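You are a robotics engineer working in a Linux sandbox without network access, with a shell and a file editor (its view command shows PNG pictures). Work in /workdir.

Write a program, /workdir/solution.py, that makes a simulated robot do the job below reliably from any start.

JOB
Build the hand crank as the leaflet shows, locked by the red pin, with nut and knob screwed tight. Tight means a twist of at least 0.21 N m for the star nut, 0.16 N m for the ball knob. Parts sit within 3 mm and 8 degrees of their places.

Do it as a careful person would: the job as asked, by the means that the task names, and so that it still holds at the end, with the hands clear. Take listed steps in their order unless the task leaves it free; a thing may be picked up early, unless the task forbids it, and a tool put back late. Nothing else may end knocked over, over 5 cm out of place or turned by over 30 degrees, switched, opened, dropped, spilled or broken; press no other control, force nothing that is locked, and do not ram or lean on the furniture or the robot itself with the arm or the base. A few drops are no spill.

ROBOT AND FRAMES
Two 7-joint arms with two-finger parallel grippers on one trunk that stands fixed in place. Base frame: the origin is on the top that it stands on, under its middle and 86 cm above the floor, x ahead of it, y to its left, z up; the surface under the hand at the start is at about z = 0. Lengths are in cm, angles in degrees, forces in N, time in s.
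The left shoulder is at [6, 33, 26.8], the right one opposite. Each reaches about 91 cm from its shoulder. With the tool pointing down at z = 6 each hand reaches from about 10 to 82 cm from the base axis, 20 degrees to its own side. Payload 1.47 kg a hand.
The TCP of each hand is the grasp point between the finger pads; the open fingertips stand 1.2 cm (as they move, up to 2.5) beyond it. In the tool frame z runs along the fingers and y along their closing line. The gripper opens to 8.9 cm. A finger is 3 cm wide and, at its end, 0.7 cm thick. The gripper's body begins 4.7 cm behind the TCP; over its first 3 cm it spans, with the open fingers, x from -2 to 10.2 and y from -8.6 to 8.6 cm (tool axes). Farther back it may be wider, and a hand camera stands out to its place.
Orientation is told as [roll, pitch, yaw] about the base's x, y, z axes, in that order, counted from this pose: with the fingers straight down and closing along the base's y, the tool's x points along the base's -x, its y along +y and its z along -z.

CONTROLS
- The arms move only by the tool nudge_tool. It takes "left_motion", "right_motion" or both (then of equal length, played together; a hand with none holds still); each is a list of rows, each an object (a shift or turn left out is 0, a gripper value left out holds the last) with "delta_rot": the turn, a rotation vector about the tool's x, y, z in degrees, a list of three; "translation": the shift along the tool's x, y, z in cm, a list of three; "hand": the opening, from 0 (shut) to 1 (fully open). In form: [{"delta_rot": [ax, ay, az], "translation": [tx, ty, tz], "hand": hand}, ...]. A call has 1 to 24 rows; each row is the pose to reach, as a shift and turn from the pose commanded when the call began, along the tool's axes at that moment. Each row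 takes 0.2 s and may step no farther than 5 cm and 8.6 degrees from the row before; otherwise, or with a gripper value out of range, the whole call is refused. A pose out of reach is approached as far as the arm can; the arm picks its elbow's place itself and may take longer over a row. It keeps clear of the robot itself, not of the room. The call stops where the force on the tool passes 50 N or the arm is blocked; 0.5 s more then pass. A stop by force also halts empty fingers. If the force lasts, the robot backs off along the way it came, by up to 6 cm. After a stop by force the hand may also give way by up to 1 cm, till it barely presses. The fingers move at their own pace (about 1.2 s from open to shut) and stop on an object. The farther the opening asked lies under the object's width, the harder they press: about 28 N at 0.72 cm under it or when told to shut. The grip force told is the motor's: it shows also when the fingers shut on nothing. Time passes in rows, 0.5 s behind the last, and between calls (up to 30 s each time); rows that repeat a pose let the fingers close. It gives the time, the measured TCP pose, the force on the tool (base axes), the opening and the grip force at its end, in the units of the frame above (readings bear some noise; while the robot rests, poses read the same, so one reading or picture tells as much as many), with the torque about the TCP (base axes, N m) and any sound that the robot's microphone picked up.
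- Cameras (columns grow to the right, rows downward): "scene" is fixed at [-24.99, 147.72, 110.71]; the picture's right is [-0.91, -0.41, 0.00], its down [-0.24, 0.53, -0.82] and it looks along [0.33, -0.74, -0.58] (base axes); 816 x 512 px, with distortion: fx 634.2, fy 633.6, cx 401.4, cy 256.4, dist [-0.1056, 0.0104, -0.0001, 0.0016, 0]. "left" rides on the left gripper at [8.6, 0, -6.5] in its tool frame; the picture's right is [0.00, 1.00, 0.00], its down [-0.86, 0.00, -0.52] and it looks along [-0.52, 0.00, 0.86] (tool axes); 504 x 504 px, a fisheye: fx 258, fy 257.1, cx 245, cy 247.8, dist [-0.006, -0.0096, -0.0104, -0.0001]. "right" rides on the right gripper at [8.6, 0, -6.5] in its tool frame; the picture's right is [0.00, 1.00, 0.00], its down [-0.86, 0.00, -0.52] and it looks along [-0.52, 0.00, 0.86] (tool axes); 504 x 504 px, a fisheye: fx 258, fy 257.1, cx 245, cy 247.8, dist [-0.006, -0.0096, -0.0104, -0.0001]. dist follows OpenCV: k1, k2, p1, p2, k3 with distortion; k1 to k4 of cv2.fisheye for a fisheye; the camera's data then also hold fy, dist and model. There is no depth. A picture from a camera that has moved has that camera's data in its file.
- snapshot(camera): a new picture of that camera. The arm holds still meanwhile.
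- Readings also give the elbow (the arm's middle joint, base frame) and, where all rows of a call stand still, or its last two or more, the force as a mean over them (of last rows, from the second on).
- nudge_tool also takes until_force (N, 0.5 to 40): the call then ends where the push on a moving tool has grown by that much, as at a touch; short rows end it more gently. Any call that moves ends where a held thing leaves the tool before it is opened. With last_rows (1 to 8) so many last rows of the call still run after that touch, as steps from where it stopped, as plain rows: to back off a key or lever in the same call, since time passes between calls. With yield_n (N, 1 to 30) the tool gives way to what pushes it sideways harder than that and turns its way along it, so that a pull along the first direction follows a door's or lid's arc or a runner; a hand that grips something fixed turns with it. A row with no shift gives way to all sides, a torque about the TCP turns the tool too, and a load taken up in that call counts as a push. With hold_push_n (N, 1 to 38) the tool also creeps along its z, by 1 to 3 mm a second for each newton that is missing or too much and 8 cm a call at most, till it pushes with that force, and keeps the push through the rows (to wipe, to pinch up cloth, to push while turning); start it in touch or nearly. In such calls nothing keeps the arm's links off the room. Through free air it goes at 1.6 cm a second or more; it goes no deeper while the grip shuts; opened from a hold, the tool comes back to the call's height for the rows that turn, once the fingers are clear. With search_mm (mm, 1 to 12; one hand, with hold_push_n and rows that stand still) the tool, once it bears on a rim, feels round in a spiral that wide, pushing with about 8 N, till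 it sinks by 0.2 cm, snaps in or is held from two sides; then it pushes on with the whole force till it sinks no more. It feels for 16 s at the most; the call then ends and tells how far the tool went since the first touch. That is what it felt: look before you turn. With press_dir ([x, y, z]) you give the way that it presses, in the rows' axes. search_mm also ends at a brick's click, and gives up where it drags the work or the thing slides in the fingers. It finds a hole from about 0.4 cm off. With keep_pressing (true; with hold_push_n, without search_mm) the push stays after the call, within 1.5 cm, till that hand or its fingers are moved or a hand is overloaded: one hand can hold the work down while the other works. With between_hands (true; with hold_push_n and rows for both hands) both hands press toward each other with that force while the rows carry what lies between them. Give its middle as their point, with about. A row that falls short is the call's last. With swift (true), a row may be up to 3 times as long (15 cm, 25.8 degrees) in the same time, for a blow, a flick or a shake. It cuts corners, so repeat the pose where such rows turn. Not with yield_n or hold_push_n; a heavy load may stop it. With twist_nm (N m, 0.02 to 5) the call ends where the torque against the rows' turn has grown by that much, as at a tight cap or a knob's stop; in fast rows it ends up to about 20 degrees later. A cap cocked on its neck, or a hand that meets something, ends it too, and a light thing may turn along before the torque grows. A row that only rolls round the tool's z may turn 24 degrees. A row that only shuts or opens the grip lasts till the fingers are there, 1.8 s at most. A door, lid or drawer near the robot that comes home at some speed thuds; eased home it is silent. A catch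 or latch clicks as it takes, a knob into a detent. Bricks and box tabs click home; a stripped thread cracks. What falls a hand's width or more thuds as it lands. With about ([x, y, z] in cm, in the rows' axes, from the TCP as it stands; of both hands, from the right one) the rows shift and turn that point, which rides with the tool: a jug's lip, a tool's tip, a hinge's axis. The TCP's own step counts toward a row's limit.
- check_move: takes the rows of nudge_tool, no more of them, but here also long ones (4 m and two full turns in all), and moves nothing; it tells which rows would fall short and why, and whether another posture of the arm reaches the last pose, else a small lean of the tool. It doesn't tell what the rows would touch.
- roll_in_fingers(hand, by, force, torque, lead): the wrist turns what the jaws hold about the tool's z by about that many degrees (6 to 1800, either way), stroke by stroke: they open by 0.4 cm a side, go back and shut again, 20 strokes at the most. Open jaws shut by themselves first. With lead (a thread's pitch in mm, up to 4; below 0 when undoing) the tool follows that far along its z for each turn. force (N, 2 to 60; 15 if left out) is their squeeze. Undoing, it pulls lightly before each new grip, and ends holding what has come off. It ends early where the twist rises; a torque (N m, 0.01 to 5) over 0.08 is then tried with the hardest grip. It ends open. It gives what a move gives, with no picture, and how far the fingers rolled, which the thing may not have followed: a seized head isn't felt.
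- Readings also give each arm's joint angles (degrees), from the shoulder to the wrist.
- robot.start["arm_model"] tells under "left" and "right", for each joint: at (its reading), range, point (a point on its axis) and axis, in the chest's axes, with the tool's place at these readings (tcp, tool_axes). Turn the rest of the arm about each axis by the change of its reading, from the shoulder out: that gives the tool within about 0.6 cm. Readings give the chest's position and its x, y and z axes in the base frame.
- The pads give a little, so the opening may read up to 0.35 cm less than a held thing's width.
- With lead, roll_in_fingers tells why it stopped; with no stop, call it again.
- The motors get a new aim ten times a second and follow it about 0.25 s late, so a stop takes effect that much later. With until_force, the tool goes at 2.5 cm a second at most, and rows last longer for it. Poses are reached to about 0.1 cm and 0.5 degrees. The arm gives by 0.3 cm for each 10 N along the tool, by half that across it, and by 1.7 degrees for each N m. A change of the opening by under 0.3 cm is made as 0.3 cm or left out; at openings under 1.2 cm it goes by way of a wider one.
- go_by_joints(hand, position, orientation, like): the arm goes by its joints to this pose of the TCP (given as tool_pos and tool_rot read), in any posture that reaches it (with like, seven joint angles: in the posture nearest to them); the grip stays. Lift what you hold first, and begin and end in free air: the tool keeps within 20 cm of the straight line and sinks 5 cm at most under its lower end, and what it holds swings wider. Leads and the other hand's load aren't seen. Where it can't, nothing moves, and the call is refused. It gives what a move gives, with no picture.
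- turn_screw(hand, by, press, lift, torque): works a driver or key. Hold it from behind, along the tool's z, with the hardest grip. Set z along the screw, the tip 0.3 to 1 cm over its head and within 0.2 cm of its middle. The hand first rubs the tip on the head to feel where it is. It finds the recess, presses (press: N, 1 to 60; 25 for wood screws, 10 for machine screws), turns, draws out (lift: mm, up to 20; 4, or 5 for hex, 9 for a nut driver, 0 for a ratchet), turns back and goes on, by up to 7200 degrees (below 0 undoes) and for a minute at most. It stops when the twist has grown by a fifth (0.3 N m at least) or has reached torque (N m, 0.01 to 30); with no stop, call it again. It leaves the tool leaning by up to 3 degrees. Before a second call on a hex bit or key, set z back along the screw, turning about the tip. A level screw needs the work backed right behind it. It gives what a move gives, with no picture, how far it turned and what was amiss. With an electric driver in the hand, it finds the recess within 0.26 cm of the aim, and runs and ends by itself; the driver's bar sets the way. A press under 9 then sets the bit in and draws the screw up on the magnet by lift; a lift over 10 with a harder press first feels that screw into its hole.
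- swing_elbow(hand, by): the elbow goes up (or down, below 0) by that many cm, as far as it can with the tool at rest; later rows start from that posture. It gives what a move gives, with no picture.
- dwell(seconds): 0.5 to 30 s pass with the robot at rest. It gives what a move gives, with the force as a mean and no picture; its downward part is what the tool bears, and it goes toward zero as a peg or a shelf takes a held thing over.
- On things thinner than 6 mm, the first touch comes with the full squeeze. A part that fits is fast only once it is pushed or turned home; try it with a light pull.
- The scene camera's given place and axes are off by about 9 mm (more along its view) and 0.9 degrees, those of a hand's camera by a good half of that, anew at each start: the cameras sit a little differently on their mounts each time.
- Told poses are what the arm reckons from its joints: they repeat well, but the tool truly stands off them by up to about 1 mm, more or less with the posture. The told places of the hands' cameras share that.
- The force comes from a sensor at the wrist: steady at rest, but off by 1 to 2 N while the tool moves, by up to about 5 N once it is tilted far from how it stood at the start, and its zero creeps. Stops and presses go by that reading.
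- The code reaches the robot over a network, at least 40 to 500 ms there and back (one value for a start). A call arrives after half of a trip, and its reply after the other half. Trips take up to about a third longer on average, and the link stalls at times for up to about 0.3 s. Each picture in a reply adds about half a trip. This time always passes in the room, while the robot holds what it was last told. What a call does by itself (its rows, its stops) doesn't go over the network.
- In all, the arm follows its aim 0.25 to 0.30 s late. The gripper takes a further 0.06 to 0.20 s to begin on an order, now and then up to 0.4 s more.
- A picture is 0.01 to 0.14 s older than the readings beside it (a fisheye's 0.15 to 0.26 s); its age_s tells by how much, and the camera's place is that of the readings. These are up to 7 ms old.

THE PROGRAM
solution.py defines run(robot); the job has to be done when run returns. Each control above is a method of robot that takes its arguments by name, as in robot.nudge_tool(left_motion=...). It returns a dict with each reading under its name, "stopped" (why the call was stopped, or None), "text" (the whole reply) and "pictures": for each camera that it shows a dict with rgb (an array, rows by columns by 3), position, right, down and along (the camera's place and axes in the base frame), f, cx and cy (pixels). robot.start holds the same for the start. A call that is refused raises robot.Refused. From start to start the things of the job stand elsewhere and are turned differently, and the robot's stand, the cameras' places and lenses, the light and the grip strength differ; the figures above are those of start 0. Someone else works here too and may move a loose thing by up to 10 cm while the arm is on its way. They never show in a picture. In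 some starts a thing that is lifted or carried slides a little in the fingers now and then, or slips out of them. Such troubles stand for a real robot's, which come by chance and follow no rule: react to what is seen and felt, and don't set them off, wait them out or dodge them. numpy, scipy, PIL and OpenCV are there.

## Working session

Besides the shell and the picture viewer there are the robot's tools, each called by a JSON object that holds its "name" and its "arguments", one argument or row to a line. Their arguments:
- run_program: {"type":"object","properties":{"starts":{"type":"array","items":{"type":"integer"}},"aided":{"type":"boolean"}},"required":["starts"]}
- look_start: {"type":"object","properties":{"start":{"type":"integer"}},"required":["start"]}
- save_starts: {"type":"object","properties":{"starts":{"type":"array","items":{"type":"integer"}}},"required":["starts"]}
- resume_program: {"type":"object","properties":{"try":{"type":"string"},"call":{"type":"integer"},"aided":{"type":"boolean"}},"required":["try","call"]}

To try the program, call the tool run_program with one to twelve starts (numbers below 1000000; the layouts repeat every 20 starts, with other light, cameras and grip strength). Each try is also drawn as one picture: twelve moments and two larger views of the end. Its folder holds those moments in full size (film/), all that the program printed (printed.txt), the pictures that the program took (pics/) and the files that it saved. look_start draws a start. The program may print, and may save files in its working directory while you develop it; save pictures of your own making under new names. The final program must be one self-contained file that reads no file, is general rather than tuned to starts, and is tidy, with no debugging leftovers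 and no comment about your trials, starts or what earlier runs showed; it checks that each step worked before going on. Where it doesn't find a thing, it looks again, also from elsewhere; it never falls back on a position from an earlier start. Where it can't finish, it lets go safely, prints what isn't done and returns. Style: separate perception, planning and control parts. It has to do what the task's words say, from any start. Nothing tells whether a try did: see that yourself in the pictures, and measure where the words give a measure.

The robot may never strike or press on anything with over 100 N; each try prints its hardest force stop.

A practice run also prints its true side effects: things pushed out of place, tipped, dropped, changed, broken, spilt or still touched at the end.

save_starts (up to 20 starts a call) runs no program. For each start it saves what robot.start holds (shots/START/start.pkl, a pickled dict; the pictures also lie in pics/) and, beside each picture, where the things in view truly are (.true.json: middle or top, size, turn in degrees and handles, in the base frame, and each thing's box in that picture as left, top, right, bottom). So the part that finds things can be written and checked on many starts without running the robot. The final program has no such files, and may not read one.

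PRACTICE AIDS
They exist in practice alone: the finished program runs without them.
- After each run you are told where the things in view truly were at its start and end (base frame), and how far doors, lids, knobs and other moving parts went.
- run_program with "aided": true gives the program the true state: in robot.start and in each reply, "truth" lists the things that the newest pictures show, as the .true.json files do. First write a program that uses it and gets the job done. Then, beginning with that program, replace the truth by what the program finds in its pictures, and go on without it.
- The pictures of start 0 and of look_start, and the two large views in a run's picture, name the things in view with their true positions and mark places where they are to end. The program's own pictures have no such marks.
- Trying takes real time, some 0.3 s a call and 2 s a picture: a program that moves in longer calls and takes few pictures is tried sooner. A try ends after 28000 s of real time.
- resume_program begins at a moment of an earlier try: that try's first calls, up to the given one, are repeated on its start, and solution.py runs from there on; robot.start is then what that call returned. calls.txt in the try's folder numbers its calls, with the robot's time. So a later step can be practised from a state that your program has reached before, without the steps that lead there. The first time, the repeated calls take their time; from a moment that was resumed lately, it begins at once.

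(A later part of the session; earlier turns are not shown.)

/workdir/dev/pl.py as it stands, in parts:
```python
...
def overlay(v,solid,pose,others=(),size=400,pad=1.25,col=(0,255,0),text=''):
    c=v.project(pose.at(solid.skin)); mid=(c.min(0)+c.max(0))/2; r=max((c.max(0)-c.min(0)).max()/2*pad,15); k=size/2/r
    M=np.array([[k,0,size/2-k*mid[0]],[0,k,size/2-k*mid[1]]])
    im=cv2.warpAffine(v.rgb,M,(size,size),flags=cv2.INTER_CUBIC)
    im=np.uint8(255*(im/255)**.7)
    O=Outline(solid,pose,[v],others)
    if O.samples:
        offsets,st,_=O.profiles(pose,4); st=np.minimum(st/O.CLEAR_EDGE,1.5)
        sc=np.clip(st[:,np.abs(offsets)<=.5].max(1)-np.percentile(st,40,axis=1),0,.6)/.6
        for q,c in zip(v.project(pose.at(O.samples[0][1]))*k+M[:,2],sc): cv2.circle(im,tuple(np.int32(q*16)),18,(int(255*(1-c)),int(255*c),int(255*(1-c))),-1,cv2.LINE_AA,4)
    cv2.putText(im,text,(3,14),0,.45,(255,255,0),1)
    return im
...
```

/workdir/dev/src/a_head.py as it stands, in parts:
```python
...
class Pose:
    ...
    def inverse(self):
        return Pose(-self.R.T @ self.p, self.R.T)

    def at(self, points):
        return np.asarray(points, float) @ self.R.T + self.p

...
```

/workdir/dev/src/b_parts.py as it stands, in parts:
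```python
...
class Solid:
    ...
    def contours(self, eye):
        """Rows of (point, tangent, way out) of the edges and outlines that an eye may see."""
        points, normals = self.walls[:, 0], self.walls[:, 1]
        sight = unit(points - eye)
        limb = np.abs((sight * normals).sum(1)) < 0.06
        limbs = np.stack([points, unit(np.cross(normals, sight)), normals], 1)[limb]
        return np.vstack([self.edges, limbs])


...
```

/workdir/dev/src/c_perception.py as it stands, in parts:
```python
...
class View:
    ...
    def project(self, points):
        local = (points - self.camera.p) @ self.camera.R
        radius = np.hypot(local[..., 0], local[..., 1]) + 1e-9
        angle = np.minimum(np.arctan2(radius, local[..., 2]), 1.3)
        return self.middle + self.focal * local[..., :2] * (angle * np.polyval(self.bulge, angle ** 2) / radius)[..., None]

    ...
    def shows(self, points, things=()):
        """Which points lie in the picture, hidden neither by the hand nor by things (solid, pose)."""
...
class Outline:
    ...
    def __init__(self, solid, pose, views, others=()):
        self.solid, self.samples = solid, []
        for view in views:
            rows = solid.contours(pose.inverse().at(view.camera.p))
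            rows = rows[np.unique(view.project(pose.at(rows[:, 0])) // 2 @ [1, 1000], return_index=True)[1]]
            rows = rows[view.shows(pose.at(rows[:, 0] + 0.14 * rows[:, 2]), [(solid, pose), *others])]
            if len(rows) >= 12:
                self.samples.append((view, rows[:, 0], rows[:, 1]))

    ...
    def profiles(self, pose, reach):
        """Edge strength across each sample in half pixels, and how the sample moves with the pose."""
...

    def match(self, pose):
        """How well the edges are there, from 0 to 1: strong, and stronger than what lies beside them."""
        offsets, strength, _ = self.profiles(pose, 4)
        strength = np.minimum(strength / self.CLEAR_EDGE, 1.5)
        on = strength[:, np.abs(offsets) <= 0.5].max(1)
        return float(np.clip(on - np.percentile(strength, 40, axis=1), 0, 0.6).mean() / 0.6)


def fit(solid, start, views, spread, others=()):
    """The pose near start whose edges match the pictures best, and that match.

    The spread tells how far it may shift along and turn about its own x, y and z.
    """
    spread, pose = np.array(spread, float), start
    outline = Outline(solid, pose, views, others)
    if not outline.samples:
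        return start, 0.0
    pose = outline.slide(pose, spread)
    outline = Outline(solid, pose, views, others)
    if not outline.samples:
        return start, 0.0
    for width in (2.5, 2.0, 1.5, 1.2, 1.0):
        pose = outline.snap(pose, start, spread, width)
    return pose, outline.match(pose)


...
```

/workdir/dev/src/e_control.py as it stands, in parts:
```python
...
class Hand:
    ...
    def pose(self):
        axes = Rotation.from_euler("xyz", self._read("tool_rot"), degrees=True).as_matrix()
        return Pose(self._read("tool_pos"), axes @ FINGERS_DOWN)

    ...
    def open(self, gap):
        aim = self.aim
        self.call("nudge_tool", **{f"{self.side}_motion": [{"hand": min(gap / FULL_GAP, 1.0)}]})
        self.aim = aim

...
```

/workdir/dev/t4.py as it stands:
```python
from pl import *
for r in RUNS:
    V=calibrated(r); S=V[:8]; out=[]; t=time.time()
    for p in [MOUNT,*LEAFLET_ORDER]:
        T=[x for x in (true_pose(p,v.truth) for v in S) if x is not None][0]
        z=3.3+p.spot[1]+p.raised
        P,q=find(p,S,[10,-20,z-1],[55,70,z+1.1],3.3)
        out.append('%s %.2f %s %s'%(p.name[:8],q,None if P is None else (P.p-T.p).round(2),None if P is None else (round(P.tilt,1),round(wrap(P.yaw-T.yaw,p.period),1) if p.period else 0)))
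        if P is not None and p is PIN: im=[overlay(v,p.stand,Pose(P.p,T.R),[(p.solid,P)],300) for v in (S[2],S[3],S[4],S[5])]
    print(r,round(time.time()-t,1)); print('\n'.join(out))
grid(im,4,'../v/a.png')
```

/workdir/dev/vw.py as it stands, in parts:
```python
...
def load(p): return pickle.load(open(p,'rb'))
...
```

View /workdir/v/a.png

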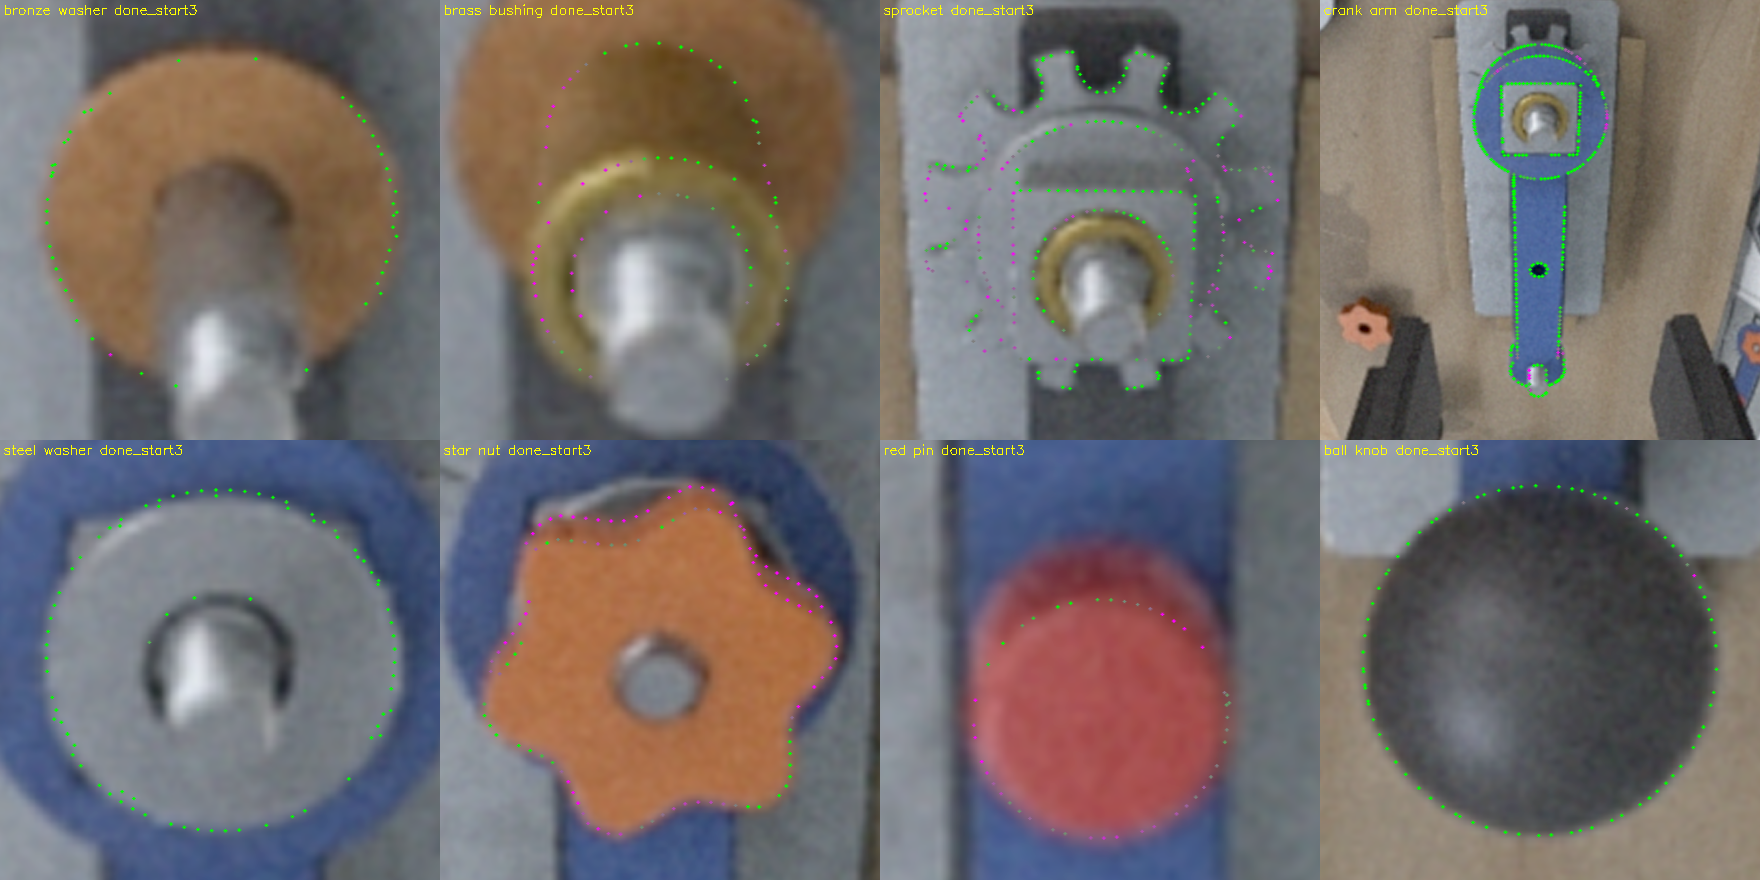

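```bash
cd /workdir/dev; python - <<'E'
s=open('src/c_perception.py').read()
s=s.replace('''            rows = solid.contours(pose.inverse().at(view.camera.p))
            rows = rows[np.unique(view.project(pose.at(rows[:, 0])) // 2 @ [1, 1000], return_index=True)[1]]
            rows = rows[view.shows(pose.at(rows[:, 0] + 0.14 * rows[:, 2]), [(solid, pose), *others])]
''','''            rows = solid.contours(pose.inverse().at(view.camera.p))
            rows = rows[np.unique(view.project(pose.at(rows[:, 0])) // 1.6 @ [1, 1000], return_index=True)[1]]
            rows = rows[view.shows(pose.at(rows[:, 0] + 0.14 * rows[:, 2]), [(solid, pose), *others])]
''')
s=s.replace('''    def match(self, pose):
        """How well the edges are there, from 0 to 1: strong, and stronger than what lies beside them."""
        offsets, strength, _ = self.profiles(pose, 4)
        strength = np.minimum(strength / self.CLEAR_EDGE, 1.5)
        on = strength[:, np.abs(offsets) <= 0.5].max(1)
        return float(np.clip(on - np.percentile(strength, 40, axis=1), 0, 0.6).mean() / 0.6)
''','''    def matches(self, pose):
        """How well each sample lies on an edge, from 0 to 1: one that stands out, and at its crest."""
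        offsets, strength, _ = self.profiles(pose, 4)
        on, crest = (strength[:, np.abs(offsets) <= reach].max(1) for reach in (0.5, 2.0))
        height = (on - np.percentile(strength, 30, axis=1)) / self.CLEAR_EDGE
        return np.clip(height / 0.6, 0, 1) * np.clip(2.5 * on / (crest + 1e-9) - 1.25, 0, 1)
''')
s=s.replace("return pose, outline.match(pose)","return pose, float(outline.matches(pose).mean())")
open('src/c_perception.py','w').write(s)
s=open('src/b_parts.py').read()
s=s.replace('''        return np.vstack([self.edges, limbs])
''','''        edges = self.edges.copy()
        edges[:, 2, 2] = np.copysign(edges[:, 2, 2], eye[2] - edges[:, 0, 2])
        return np.vstack([edges, limbs])
''')
open('src/b_parts.py','w').write(s)
s=open('pl.py').read()
a=s.index("        offsets,st,_="); b=s.index("        for q,c in")
s=s[:a]+"        sc=O.matches(pose)\n"+s[b:]
open('pl.py','w').write(s)
E
python t6.py | cut -c1-120; python t4.py | cut -c1-100
```

```text
bronze washer
   M [ 0.05 -0.04] 0.91 [ 0.01 -0.    0.07] tilt 0.5 yaw -90.1 q1.00 c0.60 | from high 0.39 0.94
   M [-0.1  -0.04] 0.92 [0.   0.01 0.18] tilt 0.8 yaw -90.0 q0.99 c0.56 | from high 0.5 0.97
   M [0.04 0.14] 0.91 [0.02 0.01 0.2 ] tilt 0.7 yaw -89.8 q1.00 c0.51 | from high 0.55 0.96
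   M [-0.    0.03] 0.90 [ 0.01  0.03 -0.  ] tilt 0.5 yaw -89.8 q0.98 c0.61 | from high 0.46 0.96
   M [ 0.13 -0.01] 0.91 [0.01 0.02 0.24] tilt 0.6 yaw -90.2 q0.99 c0.56 | from high 0.57 0.99
brass bushing
   M [ 0.04 -0.02] 0.89 [ 0.01 -0.01 -0.  ] tilt 0.7 yaw -90.1 q0.80 c0.34 | from high 1.33 0.47
   M [-0.11 -0.03] 0.93 [-0.   -0.03  0.02] tilt 1.5 yaw -90.0 q0.74 c0.32 | from high 0.88 0.54
   M [0.08 0.15] 0.92 [0.01 0.03 0.11] tilt 0.8 yaw -89.8 q0.85 c0.31 | from high 0.96 0.52
   M [0.01 0.03] 0.92 [-0.01  0.01  0.03] tilt 0.2 yaw -89.8 q0.77 c0.30 | from high 0.94 0.48
   M [0.14 0.  ] 0.92 [0.01 0.02 0.05] tilt 0.0 yaw -90.2 q0.67 c0.35 | from high 1.22 0.46
sprocket
   M [-0.01 -0.04] 0.89 [-0.07 -0.02  0.12] tilt 1.7 yaw -0.1 q0.67 c0.74 | from high 1.22 0.38
   M [-0.1  -0.02] 0.92 [0.   0.03 0.12] tilt 0.4 yaw -90.1 q0.71 c0.78 | from high 1.18 0.37
   M [0.04 0.14] 0.93 [-0.   -0.01  0.25] tilt 0.2 yaw -90.2 q0.72 c0.80 | from high 0.44 0.71
   M [-0.02  0.1 ] 0.92 [-0.02  0.04  0.04] tilt 0.2 yaw -0.4 q0.62 c0.78 | from high 1.54 0.31
   M [ 0.06 -0.08] 0.92 [-0.02  0.04  0.23] tilt 0.4 yaw -90.2 q0.69 c0.80 | from high 0.78 0.56
crank arm
   M [-0.09 -0.  ] 0.91 [0.01 0.04 0.08] tilt 3.3 yaw -89.9 q0.90 c0.86 | from high 0.17 0.92
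   M [0.02 0.14] 0.91 [-0.01  0.01  0.11] tilt 3.5 yaw -89.9 q0.83 c0.86 | from high 0.26 0.81
   M [0.08 0.11] 0.92 [-0.03  0.05  0.07] tilt 3.6 yaw -90.1 q0.88 c0.86 | from high 0.18 0.85
   M [ 0.09 -0.11] 0.93 [-0.02  0.06  0.12] tilt 3.5 yaw -89.9 q0.89 c0.87 | from high 0.26 0.75
steel washer
   M [-0.1  -0.04] 0.88 [ 0.01 -0.05  0.09] tilt 5.5 yaw -89.8 q0.98 c0.83 | from high 1.42 0.49
   M [0.03 0.13] 0.90 [ 0.06 -0.03  0.07] tilt 4.7 yaw -89.9 q0.93 c0.87 | from high 1.49 0.55
   M [0.06 0.09] 0.91 [ 0.03 -0.05  0.08] tilt 5.6 yaw -89.8 q0.98 c0.84 | from high 1.45 0.53
   M [-0.03 -0.09] 0.93 [ 0.16 -0.11  0.08] tilt 3.9 yaw -89.6 q0.92 c0.83 | from high 1.51 0.59
star nut
   M [-0.11 -0.03] 0.91 [0.03 0.02 0.02] tilt 0.4 yaw -108.2 q0.93 c0.82 | from high 0.09 0.94
   M [0.06 0.06] 0.94 [0.02 0.   0.03] tilt 0.0 yaw -108.4 q0.98 c0.79 | from high 0.12 0.99
   M [0.04 0.03] 0.92 [0.01 0.02 0.01] tilt 0.6 yaw -47.1 q0.93 c0.82 | from high 0.1 0.94
   M [ 0.1 -0.1] 0.93 [-0.01 -0.    0.36] tilt 0.4 yaw -92.0 q0.93 c0.85 | from high 0.45 0.93
red pin
   M [-0.08 -0.03] 0.98 [-0.06 -0.07 -0.06] tilt 1.3 yaw -0.0 q0.91 c0.82 | from high 0.31 0.97
   M [0.08 0.07] 0.94 [0.03 0.12 0.02] tilt 1.3 yaw -0.0 q0.95 c0.85 | from high 1.37 0.55
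   M [0.05 0.07] 0.94 [ 0.01  0.08 -0.07] tilt 0.5 yaw 0.0 q0.96 c0.83 | from high 1.32 0.54
   M [ 0.11 -0.1 ] 0.91 [0.03 0.18 0.17] tilt 1.6 yaw -0.0 q0.98 c0.86 | from high 1.24 0.51
ball knob
   M [-0.07  0.01] 0.94 [ 0.11 -0.01 -0.  ] tilt 4.1 yaw -92.0 q0.99 c0.70 | from high 0.35 0.71
   M [0.13 0.05] 0.97 [ 0.04 -0.01 -0.07] tilt 3.1 yaw -90.0 q0.99 c0.74 | from high 0.11 0.98
   M [0.05 0.05] 0.91 [ 0.02 -0.   -0.05] tilt 4.0 yaw -91.0 q0.97 c0.72 | from high 0.18 0.95
   M [-0.01 -0.11] 0.94 [-0.01 -0.   -0.02] tilt 4.1 yaw -103.0 q0.96 c0.71 | from high 0.25 0.92
027_start7 13.4
mount 0.92 [ 0.03 -0.07  0.03] (0.0, -0.0)
bronze w 0.98 [-0.01 -0.03 -0.04] (2.0, 0)
brass bu 0.83 [ 0.02 -0.03 -0.03] (0.1, 0)
sprocket 0.83 [ 0.02 -0.04  0.07] (0.4, 0.1)
crank ar 0.49 [ 0.04 -3.45 -1.24] (11.4, 0.4)
steel wa 1.00 [-0.02 -0.04  0.12] (1.1, 0)
star nut 0.90 [-0.02 -0.08 -0.03] (1.7, 0.3)
red pin 0.97 [0.35 0.1  0.08] (3.2, 0)
ball kno 0.95 [-0.07 -0.13 -0.05] (1.2, 0)
028_start0 12.9
mount 0.89 [-0.12 -0.02  0.03] (0.0, 0.0)
bronze w 0.96 [-0.15 -0.03 -0.04] (1.0, 0)
brass bu 0.80 [-0.18  0.12 -0.14] (2.3, 0)
sprocket 0.82 [-0.14 -0.01  0.05] (0.6, -0.0)
crank ar 0.96 [-0.08 -0.02 -0.06] (1.4, 0.1)
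steel wa 1.00 [-0.13 -0.03  0.14] (1.6, 0)
star nut 0.97 [-0.27 -0.06 -0.1 ] (5.6, 0.3)
red pin 0.99 [-0.07 -0.12 -0.11] (0.7, 0)
ball kno 0.70 [-0.06 -0.24 -0.16] (5.8, 0)
028_start2 13.1
mount 0.87 [0.03 0.16 0.02] (0.0, 0.1)
bronze w 0.97 [-0.01  0.1   0.02] (2.6, 0)
brass bu 0.81 [-0.08  0.24 -0.08] (2.1, 0)
sprocket 0.83 [-0.    0.18  0.08] (0.8, 0.2)
crank ar 0.52 [  0.18 -10.69  -0.04] (1.9, -179.4)
steel wa 0.99 [0.02 0.14 0.12] (2.4, 0)
star nut 0.92 [ 0.04  0.13 -0.11] (1.4, 0.3)
red pin 1.00 [ 0.19  0.17 -0.09] (0.8, 0)
ball kno 0.70 [ 0.21 -0.24 -0.04] (10.5, 0)
028_start3 12.5
mount 0.88 [0.05 0.09 0.02] (0.0, 0.0)
bronze w 0.99 [ 0.01  0.08 -0.05] (0.4, 0)
brass bu 0.80 [ 0.07  0.06 -0.08] (0.7, 0)
sprocket 0.83 [0.03 0.09 0.06] (0.3, 0.1)
crank ar 0.95 [ 0.09  0.09 -0.05] (1.9, 0.1)
steel wa 1.00 [0.01 0.07 0.08] (0.5, 0)
star nut 0.86 [-0.01  0.07 -0.11] (1.6, -0.2)
red pin 0.70 [ 1.68 -0.07  0.21] (14.5, 0)
ball kno 0.70 [ 0.02 -0.07 -0.16] (2.0, 0)
028_start9 13.5
mount 0.92 [ 0.05 -0.04 -0.  ] (0.0, 0.0)
bronze w 0.96 [ 0.05 -0.03 -0.02] (1.9, 0)
brass bu 0.82 [ 0.07 -0.05  0.01] (0.2, 0)
sprocket 0.82 [ 0.06 -0.04  0.13] (0.6, 0.0)
crank ar 0.46 [ 0.1  -2.8  -1.04] (13.0, -0.5)
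steel wa 1.00 [ 0.04 -0.04  0.15] (1.1, 0)
star nut 0.91 [-0.02 -0.07 -0.12] (1.0, 0.4)
red pin 0.98 [ 0.19 -0.03  0.01] (1.5, 0)
ball kno 0.97 [-0.02 -0.1  -0.1 ] (0.3, 0)
```

```bash
cd /workdir; python - <<'E'
import pickle,glob,json,numpy as np
for s in range(20):
    d=pickle.load(open(f'shots/{s}/start.pkl','rb'))
    print(s,np.round(d['left_tool_pos']),np.round(d['left_tool_rot']),np.round(d['left_joint angles']),np.round(d['right_tool_pos']),np.round(d['right_tool_rot']),round(d['right_joint angles'][6]))
L=pickle.load(open('runs/028_start3/log.pkl','rb'))
seen={}
for l in L[:8]:
    for t in l['truth']: seen.setdefault(t['name'],t)
for t in seen.values(): print({k:v for k,v in t.items() if k not in('box','camera','boxes')})
E
grep -h -i "left the tool" runs/02[78]*/printed.txt | head -3; grep -n "LOST\|STOP\|MISSED\|MOVED\|SLID" runs/02[5-8]*/printed.txt | cut -c1-230
```

```text
0 [37. 43. 38.] [0. 0. 0.] [-59. -33.  28. 118.  15.  92. 146.] [39.  5. 35.] [0. 0. 0.] -130
1 [29. 46. 30.] [0. 0. 0.] [-44. -44.  11. 141.   8.  83. 143.] [39.  5. 35.] [0. 0. 0.] -131
2 [ 7. 73. 32.] [0. 0. 0.] [-87. -15.  -2. 117.  -1.  78.  92.] [32.  4. 37.] [0. 0. 0.] -126
3 [37. 50. 38.] [0. 0. 0.] [-37. -24.   6. 115.   2.  89. 149.] [39.  6. 33.] [0. 0. 0.] -130
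4 [43. 48. 34.] [0. 0. 0.] [-61. -18.  34. 114.  10.  82. 150.] [32.  5. 39.] [ 0. -0.  0.] -124
5 [31. 46. 38.] [ 0. -0.  0.] [-43. -38.  10. 124.   6.  92. 146.] [39.  3. 35.] [0. 0. 0.] -132
6 [ 7. 73. 35.] [0. 0. 0.] [-87. -15.  -2. 113.  -0.  82.  92.] [46.  3. 29.] [0. 0. 0.] -137
7 [38. 52. 30.] [0. 0. 0.] [-42. -22.   9. 126.   4.  76. 146.] [39.  7. 32.] [0. 0. 0.] -129
8 [34. 52. 36.] [0. 0. 0.] [-59. -28.  18. 120.   8.  87. 137.] [39.  2. 38.] [0. 0. 0.] -133
9 [35. 46. 35.] [0. 0. 0.] [-47. -33.  16. 125.   8.  87. 146.] [39.  7. 32.] [0. 0. 0.] -129
10 [41. 47. 32.] [0. 0. 0.] [-41. -22.  16. 122.   6.  79. 153.] [39.  6. 34.] [-0. -0.  0.] -130
11 [19. 71. 29.] [0. 0. 0.] [-70. -15.  -1. 122.  -0.  73. 109.] [39.  4. 28.] [0. 0. 0.] -131
12 [41. 50. 30.] [ 0. -0. -0.] [-44. -20.  16. 123.   5.  75. 150.] [46.  0. 29.] [0. 0. 0.] -139
13 [38. 53. 35.] [0. 0. 0.] [-39. -19.   6. 115.   2.  84. 146.] [46.  1. 32.] [0. 0. 0.] -138
14 [40. 41. 39.] [0. 0. 0.] [-60. -30.  33. 113.  16.  93. 150.] [46.  1. 35.] [0. 0. 0.] -139
15 [34. 47. 35.] [-0.  0. -0.] [-44. -32.  12. 126.   6.  86. 146.] [46.  1. 33.] [0. 0. 0.] -139
16 [38. 51. 32.] [0. 0. 0.] [-58. -23.  23. 122.   9.  80. 142.] [38.  8. 33.] [-0.  0.  0.] -128
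17 [41. 45. 35.] [0. 0. 0.] [-41. -22.  18. 117.   7.  84. 155.] [46.  8. 28.] [0. 0. 0.] -133
18 [36. 40. 36.] [ 0. -0.  0.] [-37. -35.  16. 125.  10.  89. 156.] [39.  4. 34.] [-0. -0.  0.] -132
19 [38. 52. 33.] [ 0. -0.  0.] [-64. -24.  28. 121.  11.  81. 139.] [39.  2. 38.] [-0.  0.  0.] -133
{'name': 'bronze thrust washer', 'centre': [26.8, 38.0, 4.3], 'size': [3.4, 3.4, 0.4], 'yaw': -90.0, 'tilt': 0, 'foot_top_z': [4.1, 4.5]}
{'name': 'brass bushing', 'centre': [30.3, 45.5, 5.2], 'size': [1.8, 1.8, 3.8], 'yaw': -90.0, 'tilt': 0, 'foot_top_z': [3.3, 7.1]}
{'name': 'chain sprocket', 'centre': [38.3, 39.0, 5.1], 'size': [5.3, 5.3, 3.7], 'yaw': -90.0, 'tilt': 0, 'foot_top_z': [3.3, 7.0]}
{'name': 'crank arm', 'centre': [41.8, 2.2, 4.5], 'size': [16.0, 4.4, 2.5], 'yaw': -90.0, 'tilt': 0, 'foot_top_z': [3.3, 5.8]}
{'name': 'steel top washer', 'centre': [25.8, 30.0, 4.2], 'size': [3.0, 3.0, 0.3], 'yaw': -90.0, 'tilt': 0, 'foot_top_z': [4.1, 4.4]}
{'name': 'lock pin', 'centre': [31.3, -3.5, 6.9], 'size': [1.8, 1.8, 6.8], 'yaw': -90.0, 'tilt': 0, 'foot_top_z': [3.5, 10.3]}
{'name': 'star nut', 'centre': [26.3, 12.0, 4.1], 'size': [3.1, 3.1, 1.6], 'yaw': -90.0, 'tilt': 0, 'foot_top_z': [3.3, 4.9]}
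{'name': 'ball knob', 'centre': [28.3, 4.0, 5.3], 'size': [3.8, 3.8, 4.2], 'yaw': -90.0, 'tilt': 0, 'foot_top_z': [3.3, 7.4]}
{'name': 'nut', 'centre': [58.4, 41.8, 37.6], 'size': [1.9, 1.6, 0.8], 'yaw': 102.0, 'tilt': 0, 'foot_top_z': [37.2, 38.0]}
{'name': 'plywood sample', 'centre': [30.0, 61.0, 0.6], 'size': [16.0, 10.0, 1.2], 'yaw': 90.0, 'tilt': 0, 'foot_top_z': [0.0, 1.2]}
{'name': 'burred steel strip', 'centre': [41.0, -25.0, 0.3], 'size': [20.0, 2.5, 0.5], 'yaw': 86.0, 'tilt': 0, 'foot_top_z': [0.0, 0.5]}
{'name': 'nail', 'centre': [56.0, -25.0, 8.1], 'moves': 'slides', 'axis': [0.0, 0.0, -1.0], 'now': 0.0, 'shut_open': [0.0, 3.6]}
{'name': 'wing nut', 'centre': [58.4, 32.1, 38.1], 'size': [3.8, 1.2, 1.9], 'yaw': 102.0, 'tilt': 0, 'foot_top_z': [37.2, 39.1]}
{'name': 'bottom third sixteen-drawer parts cabinet drawer', 'centre': [61.3, 40.2, 38.9], 'handles': [[53.0, 40.2, 40.4]], 'moves': 'slides', 'axis': [-1.0, 0.0, 0.0], 'now': 0.0, 'shut_open': [0.0, 12.5]}
{'name': 'crank mount', 'centre': [36.3, 21.0, 8.1], 'size': [17.0, 7.0, 9.7], 'yaw': -90.0, 'tilt': 0, 'foot_top_z': [3.3, 12.9]}
{'name': 'paint can lid', 'centre': [58.0, 60.0, 9.8], 'size': [7.9, 7.9, 0.4], 'yaw': -90.0, 'tilt': 0, 'foot_top_z': [9.6, 10.0]}
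{'name': 'crank parts board', 'centre': [34.3, 21.0, 4.3], 'size': [60.0, 27.0, 8.6], 'yaw': -90.0, 'tilt': 0, 'foot_top_z': [0.0, 8.7]}
{'name': 'bottom right sixteen-drawer parts cabinet drawer', 'centre': [61.3, 30.5, 38.9], 'handles': [[53.0, 30.5, 40.4]], 'moves': 'slides', 'axis': [-1.0, 0.0, 0.0], 'now': 0.0, 'shut_open': [0.0, 12.5]}
{'name': 'crank leaflet', 'centre': [58.0, 18.0, 13.0], 'size': [42.0, 20.2, 26.0], 'yaw': -90.0, 'tilt': 0, 'foot_top_z': [0.0, 26.0]}
{'name': 'corded drill', 'centre': [39.1, -50.1, 3.1], 'size': [18.8, 19.9, 6.2], 'yaw': -180.0, 'tilt': 0, 'foot_top_z': [0.0, 6.2]}
{'name': 'block with a started nail', 'centre': [56.0, -25.0, 3.2], 'size': [20.0, 8.9, 6.4], 'yaw': 83.0, 'tilt': 0, 'foot_top_z': [0.0, 6.4]}
{'name': 'drill chuck', 'centre': [50.6, -43.5, 3.1], 'moves': 'turns', 'axis': [1.0, 0.0, 0.0], 'pivot': [50.0, -43.5, 3.1], 'now': 0.0, 'shut_open': [0.0, 360.0]}
STOP brass bushing the hand was stopped on its way: stopped in row 3 (left hand): the held thing left the tool; the commanded pose is now the measured one 112.3 [30.3 55.5 10.8] 0.0 [0.  0.2 0.1]
STOP crank arm the hand was stopped on its way: stopped in row 4 (left hand): the held thing left the tool; the commanded pose is now the measured one 318.9 [39.2 26.2 16.8] 2.48 [-0.4 -0.6 -0.2]
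runs/028_start0/printed.txt:29:SLID above ball knob (array([ 0.03, -0.16,  0.03]), -90.0, 3, 3.74)
runs/028_start2/printed.txt:4:STOP brass bushing the hand was stopped on its way: stopped in row 3 (left hand): the held thing left the tool; the commanded pose is now the measured one 112.3 [30.3 55.5 10.8] 0.0 [0.  0.2 0.1]
runs/028_start2/printed.txt:14:STOP crank arm the hand was stopped on its way: stopped in row 4 (left hand): the held thing left the tool; the commanded pose is now the measured one 318.9 [39.2 26.2 16.8] 2.48 [-0.4 -0.6 -0.2]
runs/028_start2/printed.txt:18:SLID above crank arm (array([ 0.19, -0.01,  0.02]), -90.0, 1, 4.4)
runs/028_start2/printed.txt:23:MOVED late star nut [26.3, 22.0, 4.1] {'name': 'star nut', 'centre': [26.4, 30.5, 4.1], 'size': [3.1, 3.1, 1.6], 'yaw': -91.0, 'tilt': 0, 'foot_top_z': [3.3, 4.9]}
runs/028_start2/printed.txt:24:SLID lifted star nut (array([ 0.02, -0.12, -0.1 ]), -91.0, 0, 3.11)
runs/028_start3/printed.txt:20:MOVED late star nut [26.3, 12.0, 4.1] {'name': 'star nut', 'centre': [31.1, 10.1, 4.1], 'size': [3.1, 3.1, 1.6], 'yaw': -90.0, 'tilt': 0, 'foot_top_z': [3.3, 4.9]}
runs/028_start3/printed.txt:22:SLID lifted star nut (array([-0.27, -0.1 ,  0.02]), -90.0, 1, 3.11)
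runs/028_start3/printed.txt:23:SLID above star nut (array([-0.21, -0.08, -0.  ]), -90.0, 1, 3.11)
runs/028_start9/printed.txt:17:SLID lifted steel washer (array([-0.01, -0.15,  0.05]), -90.0, 0, 2.96)
```

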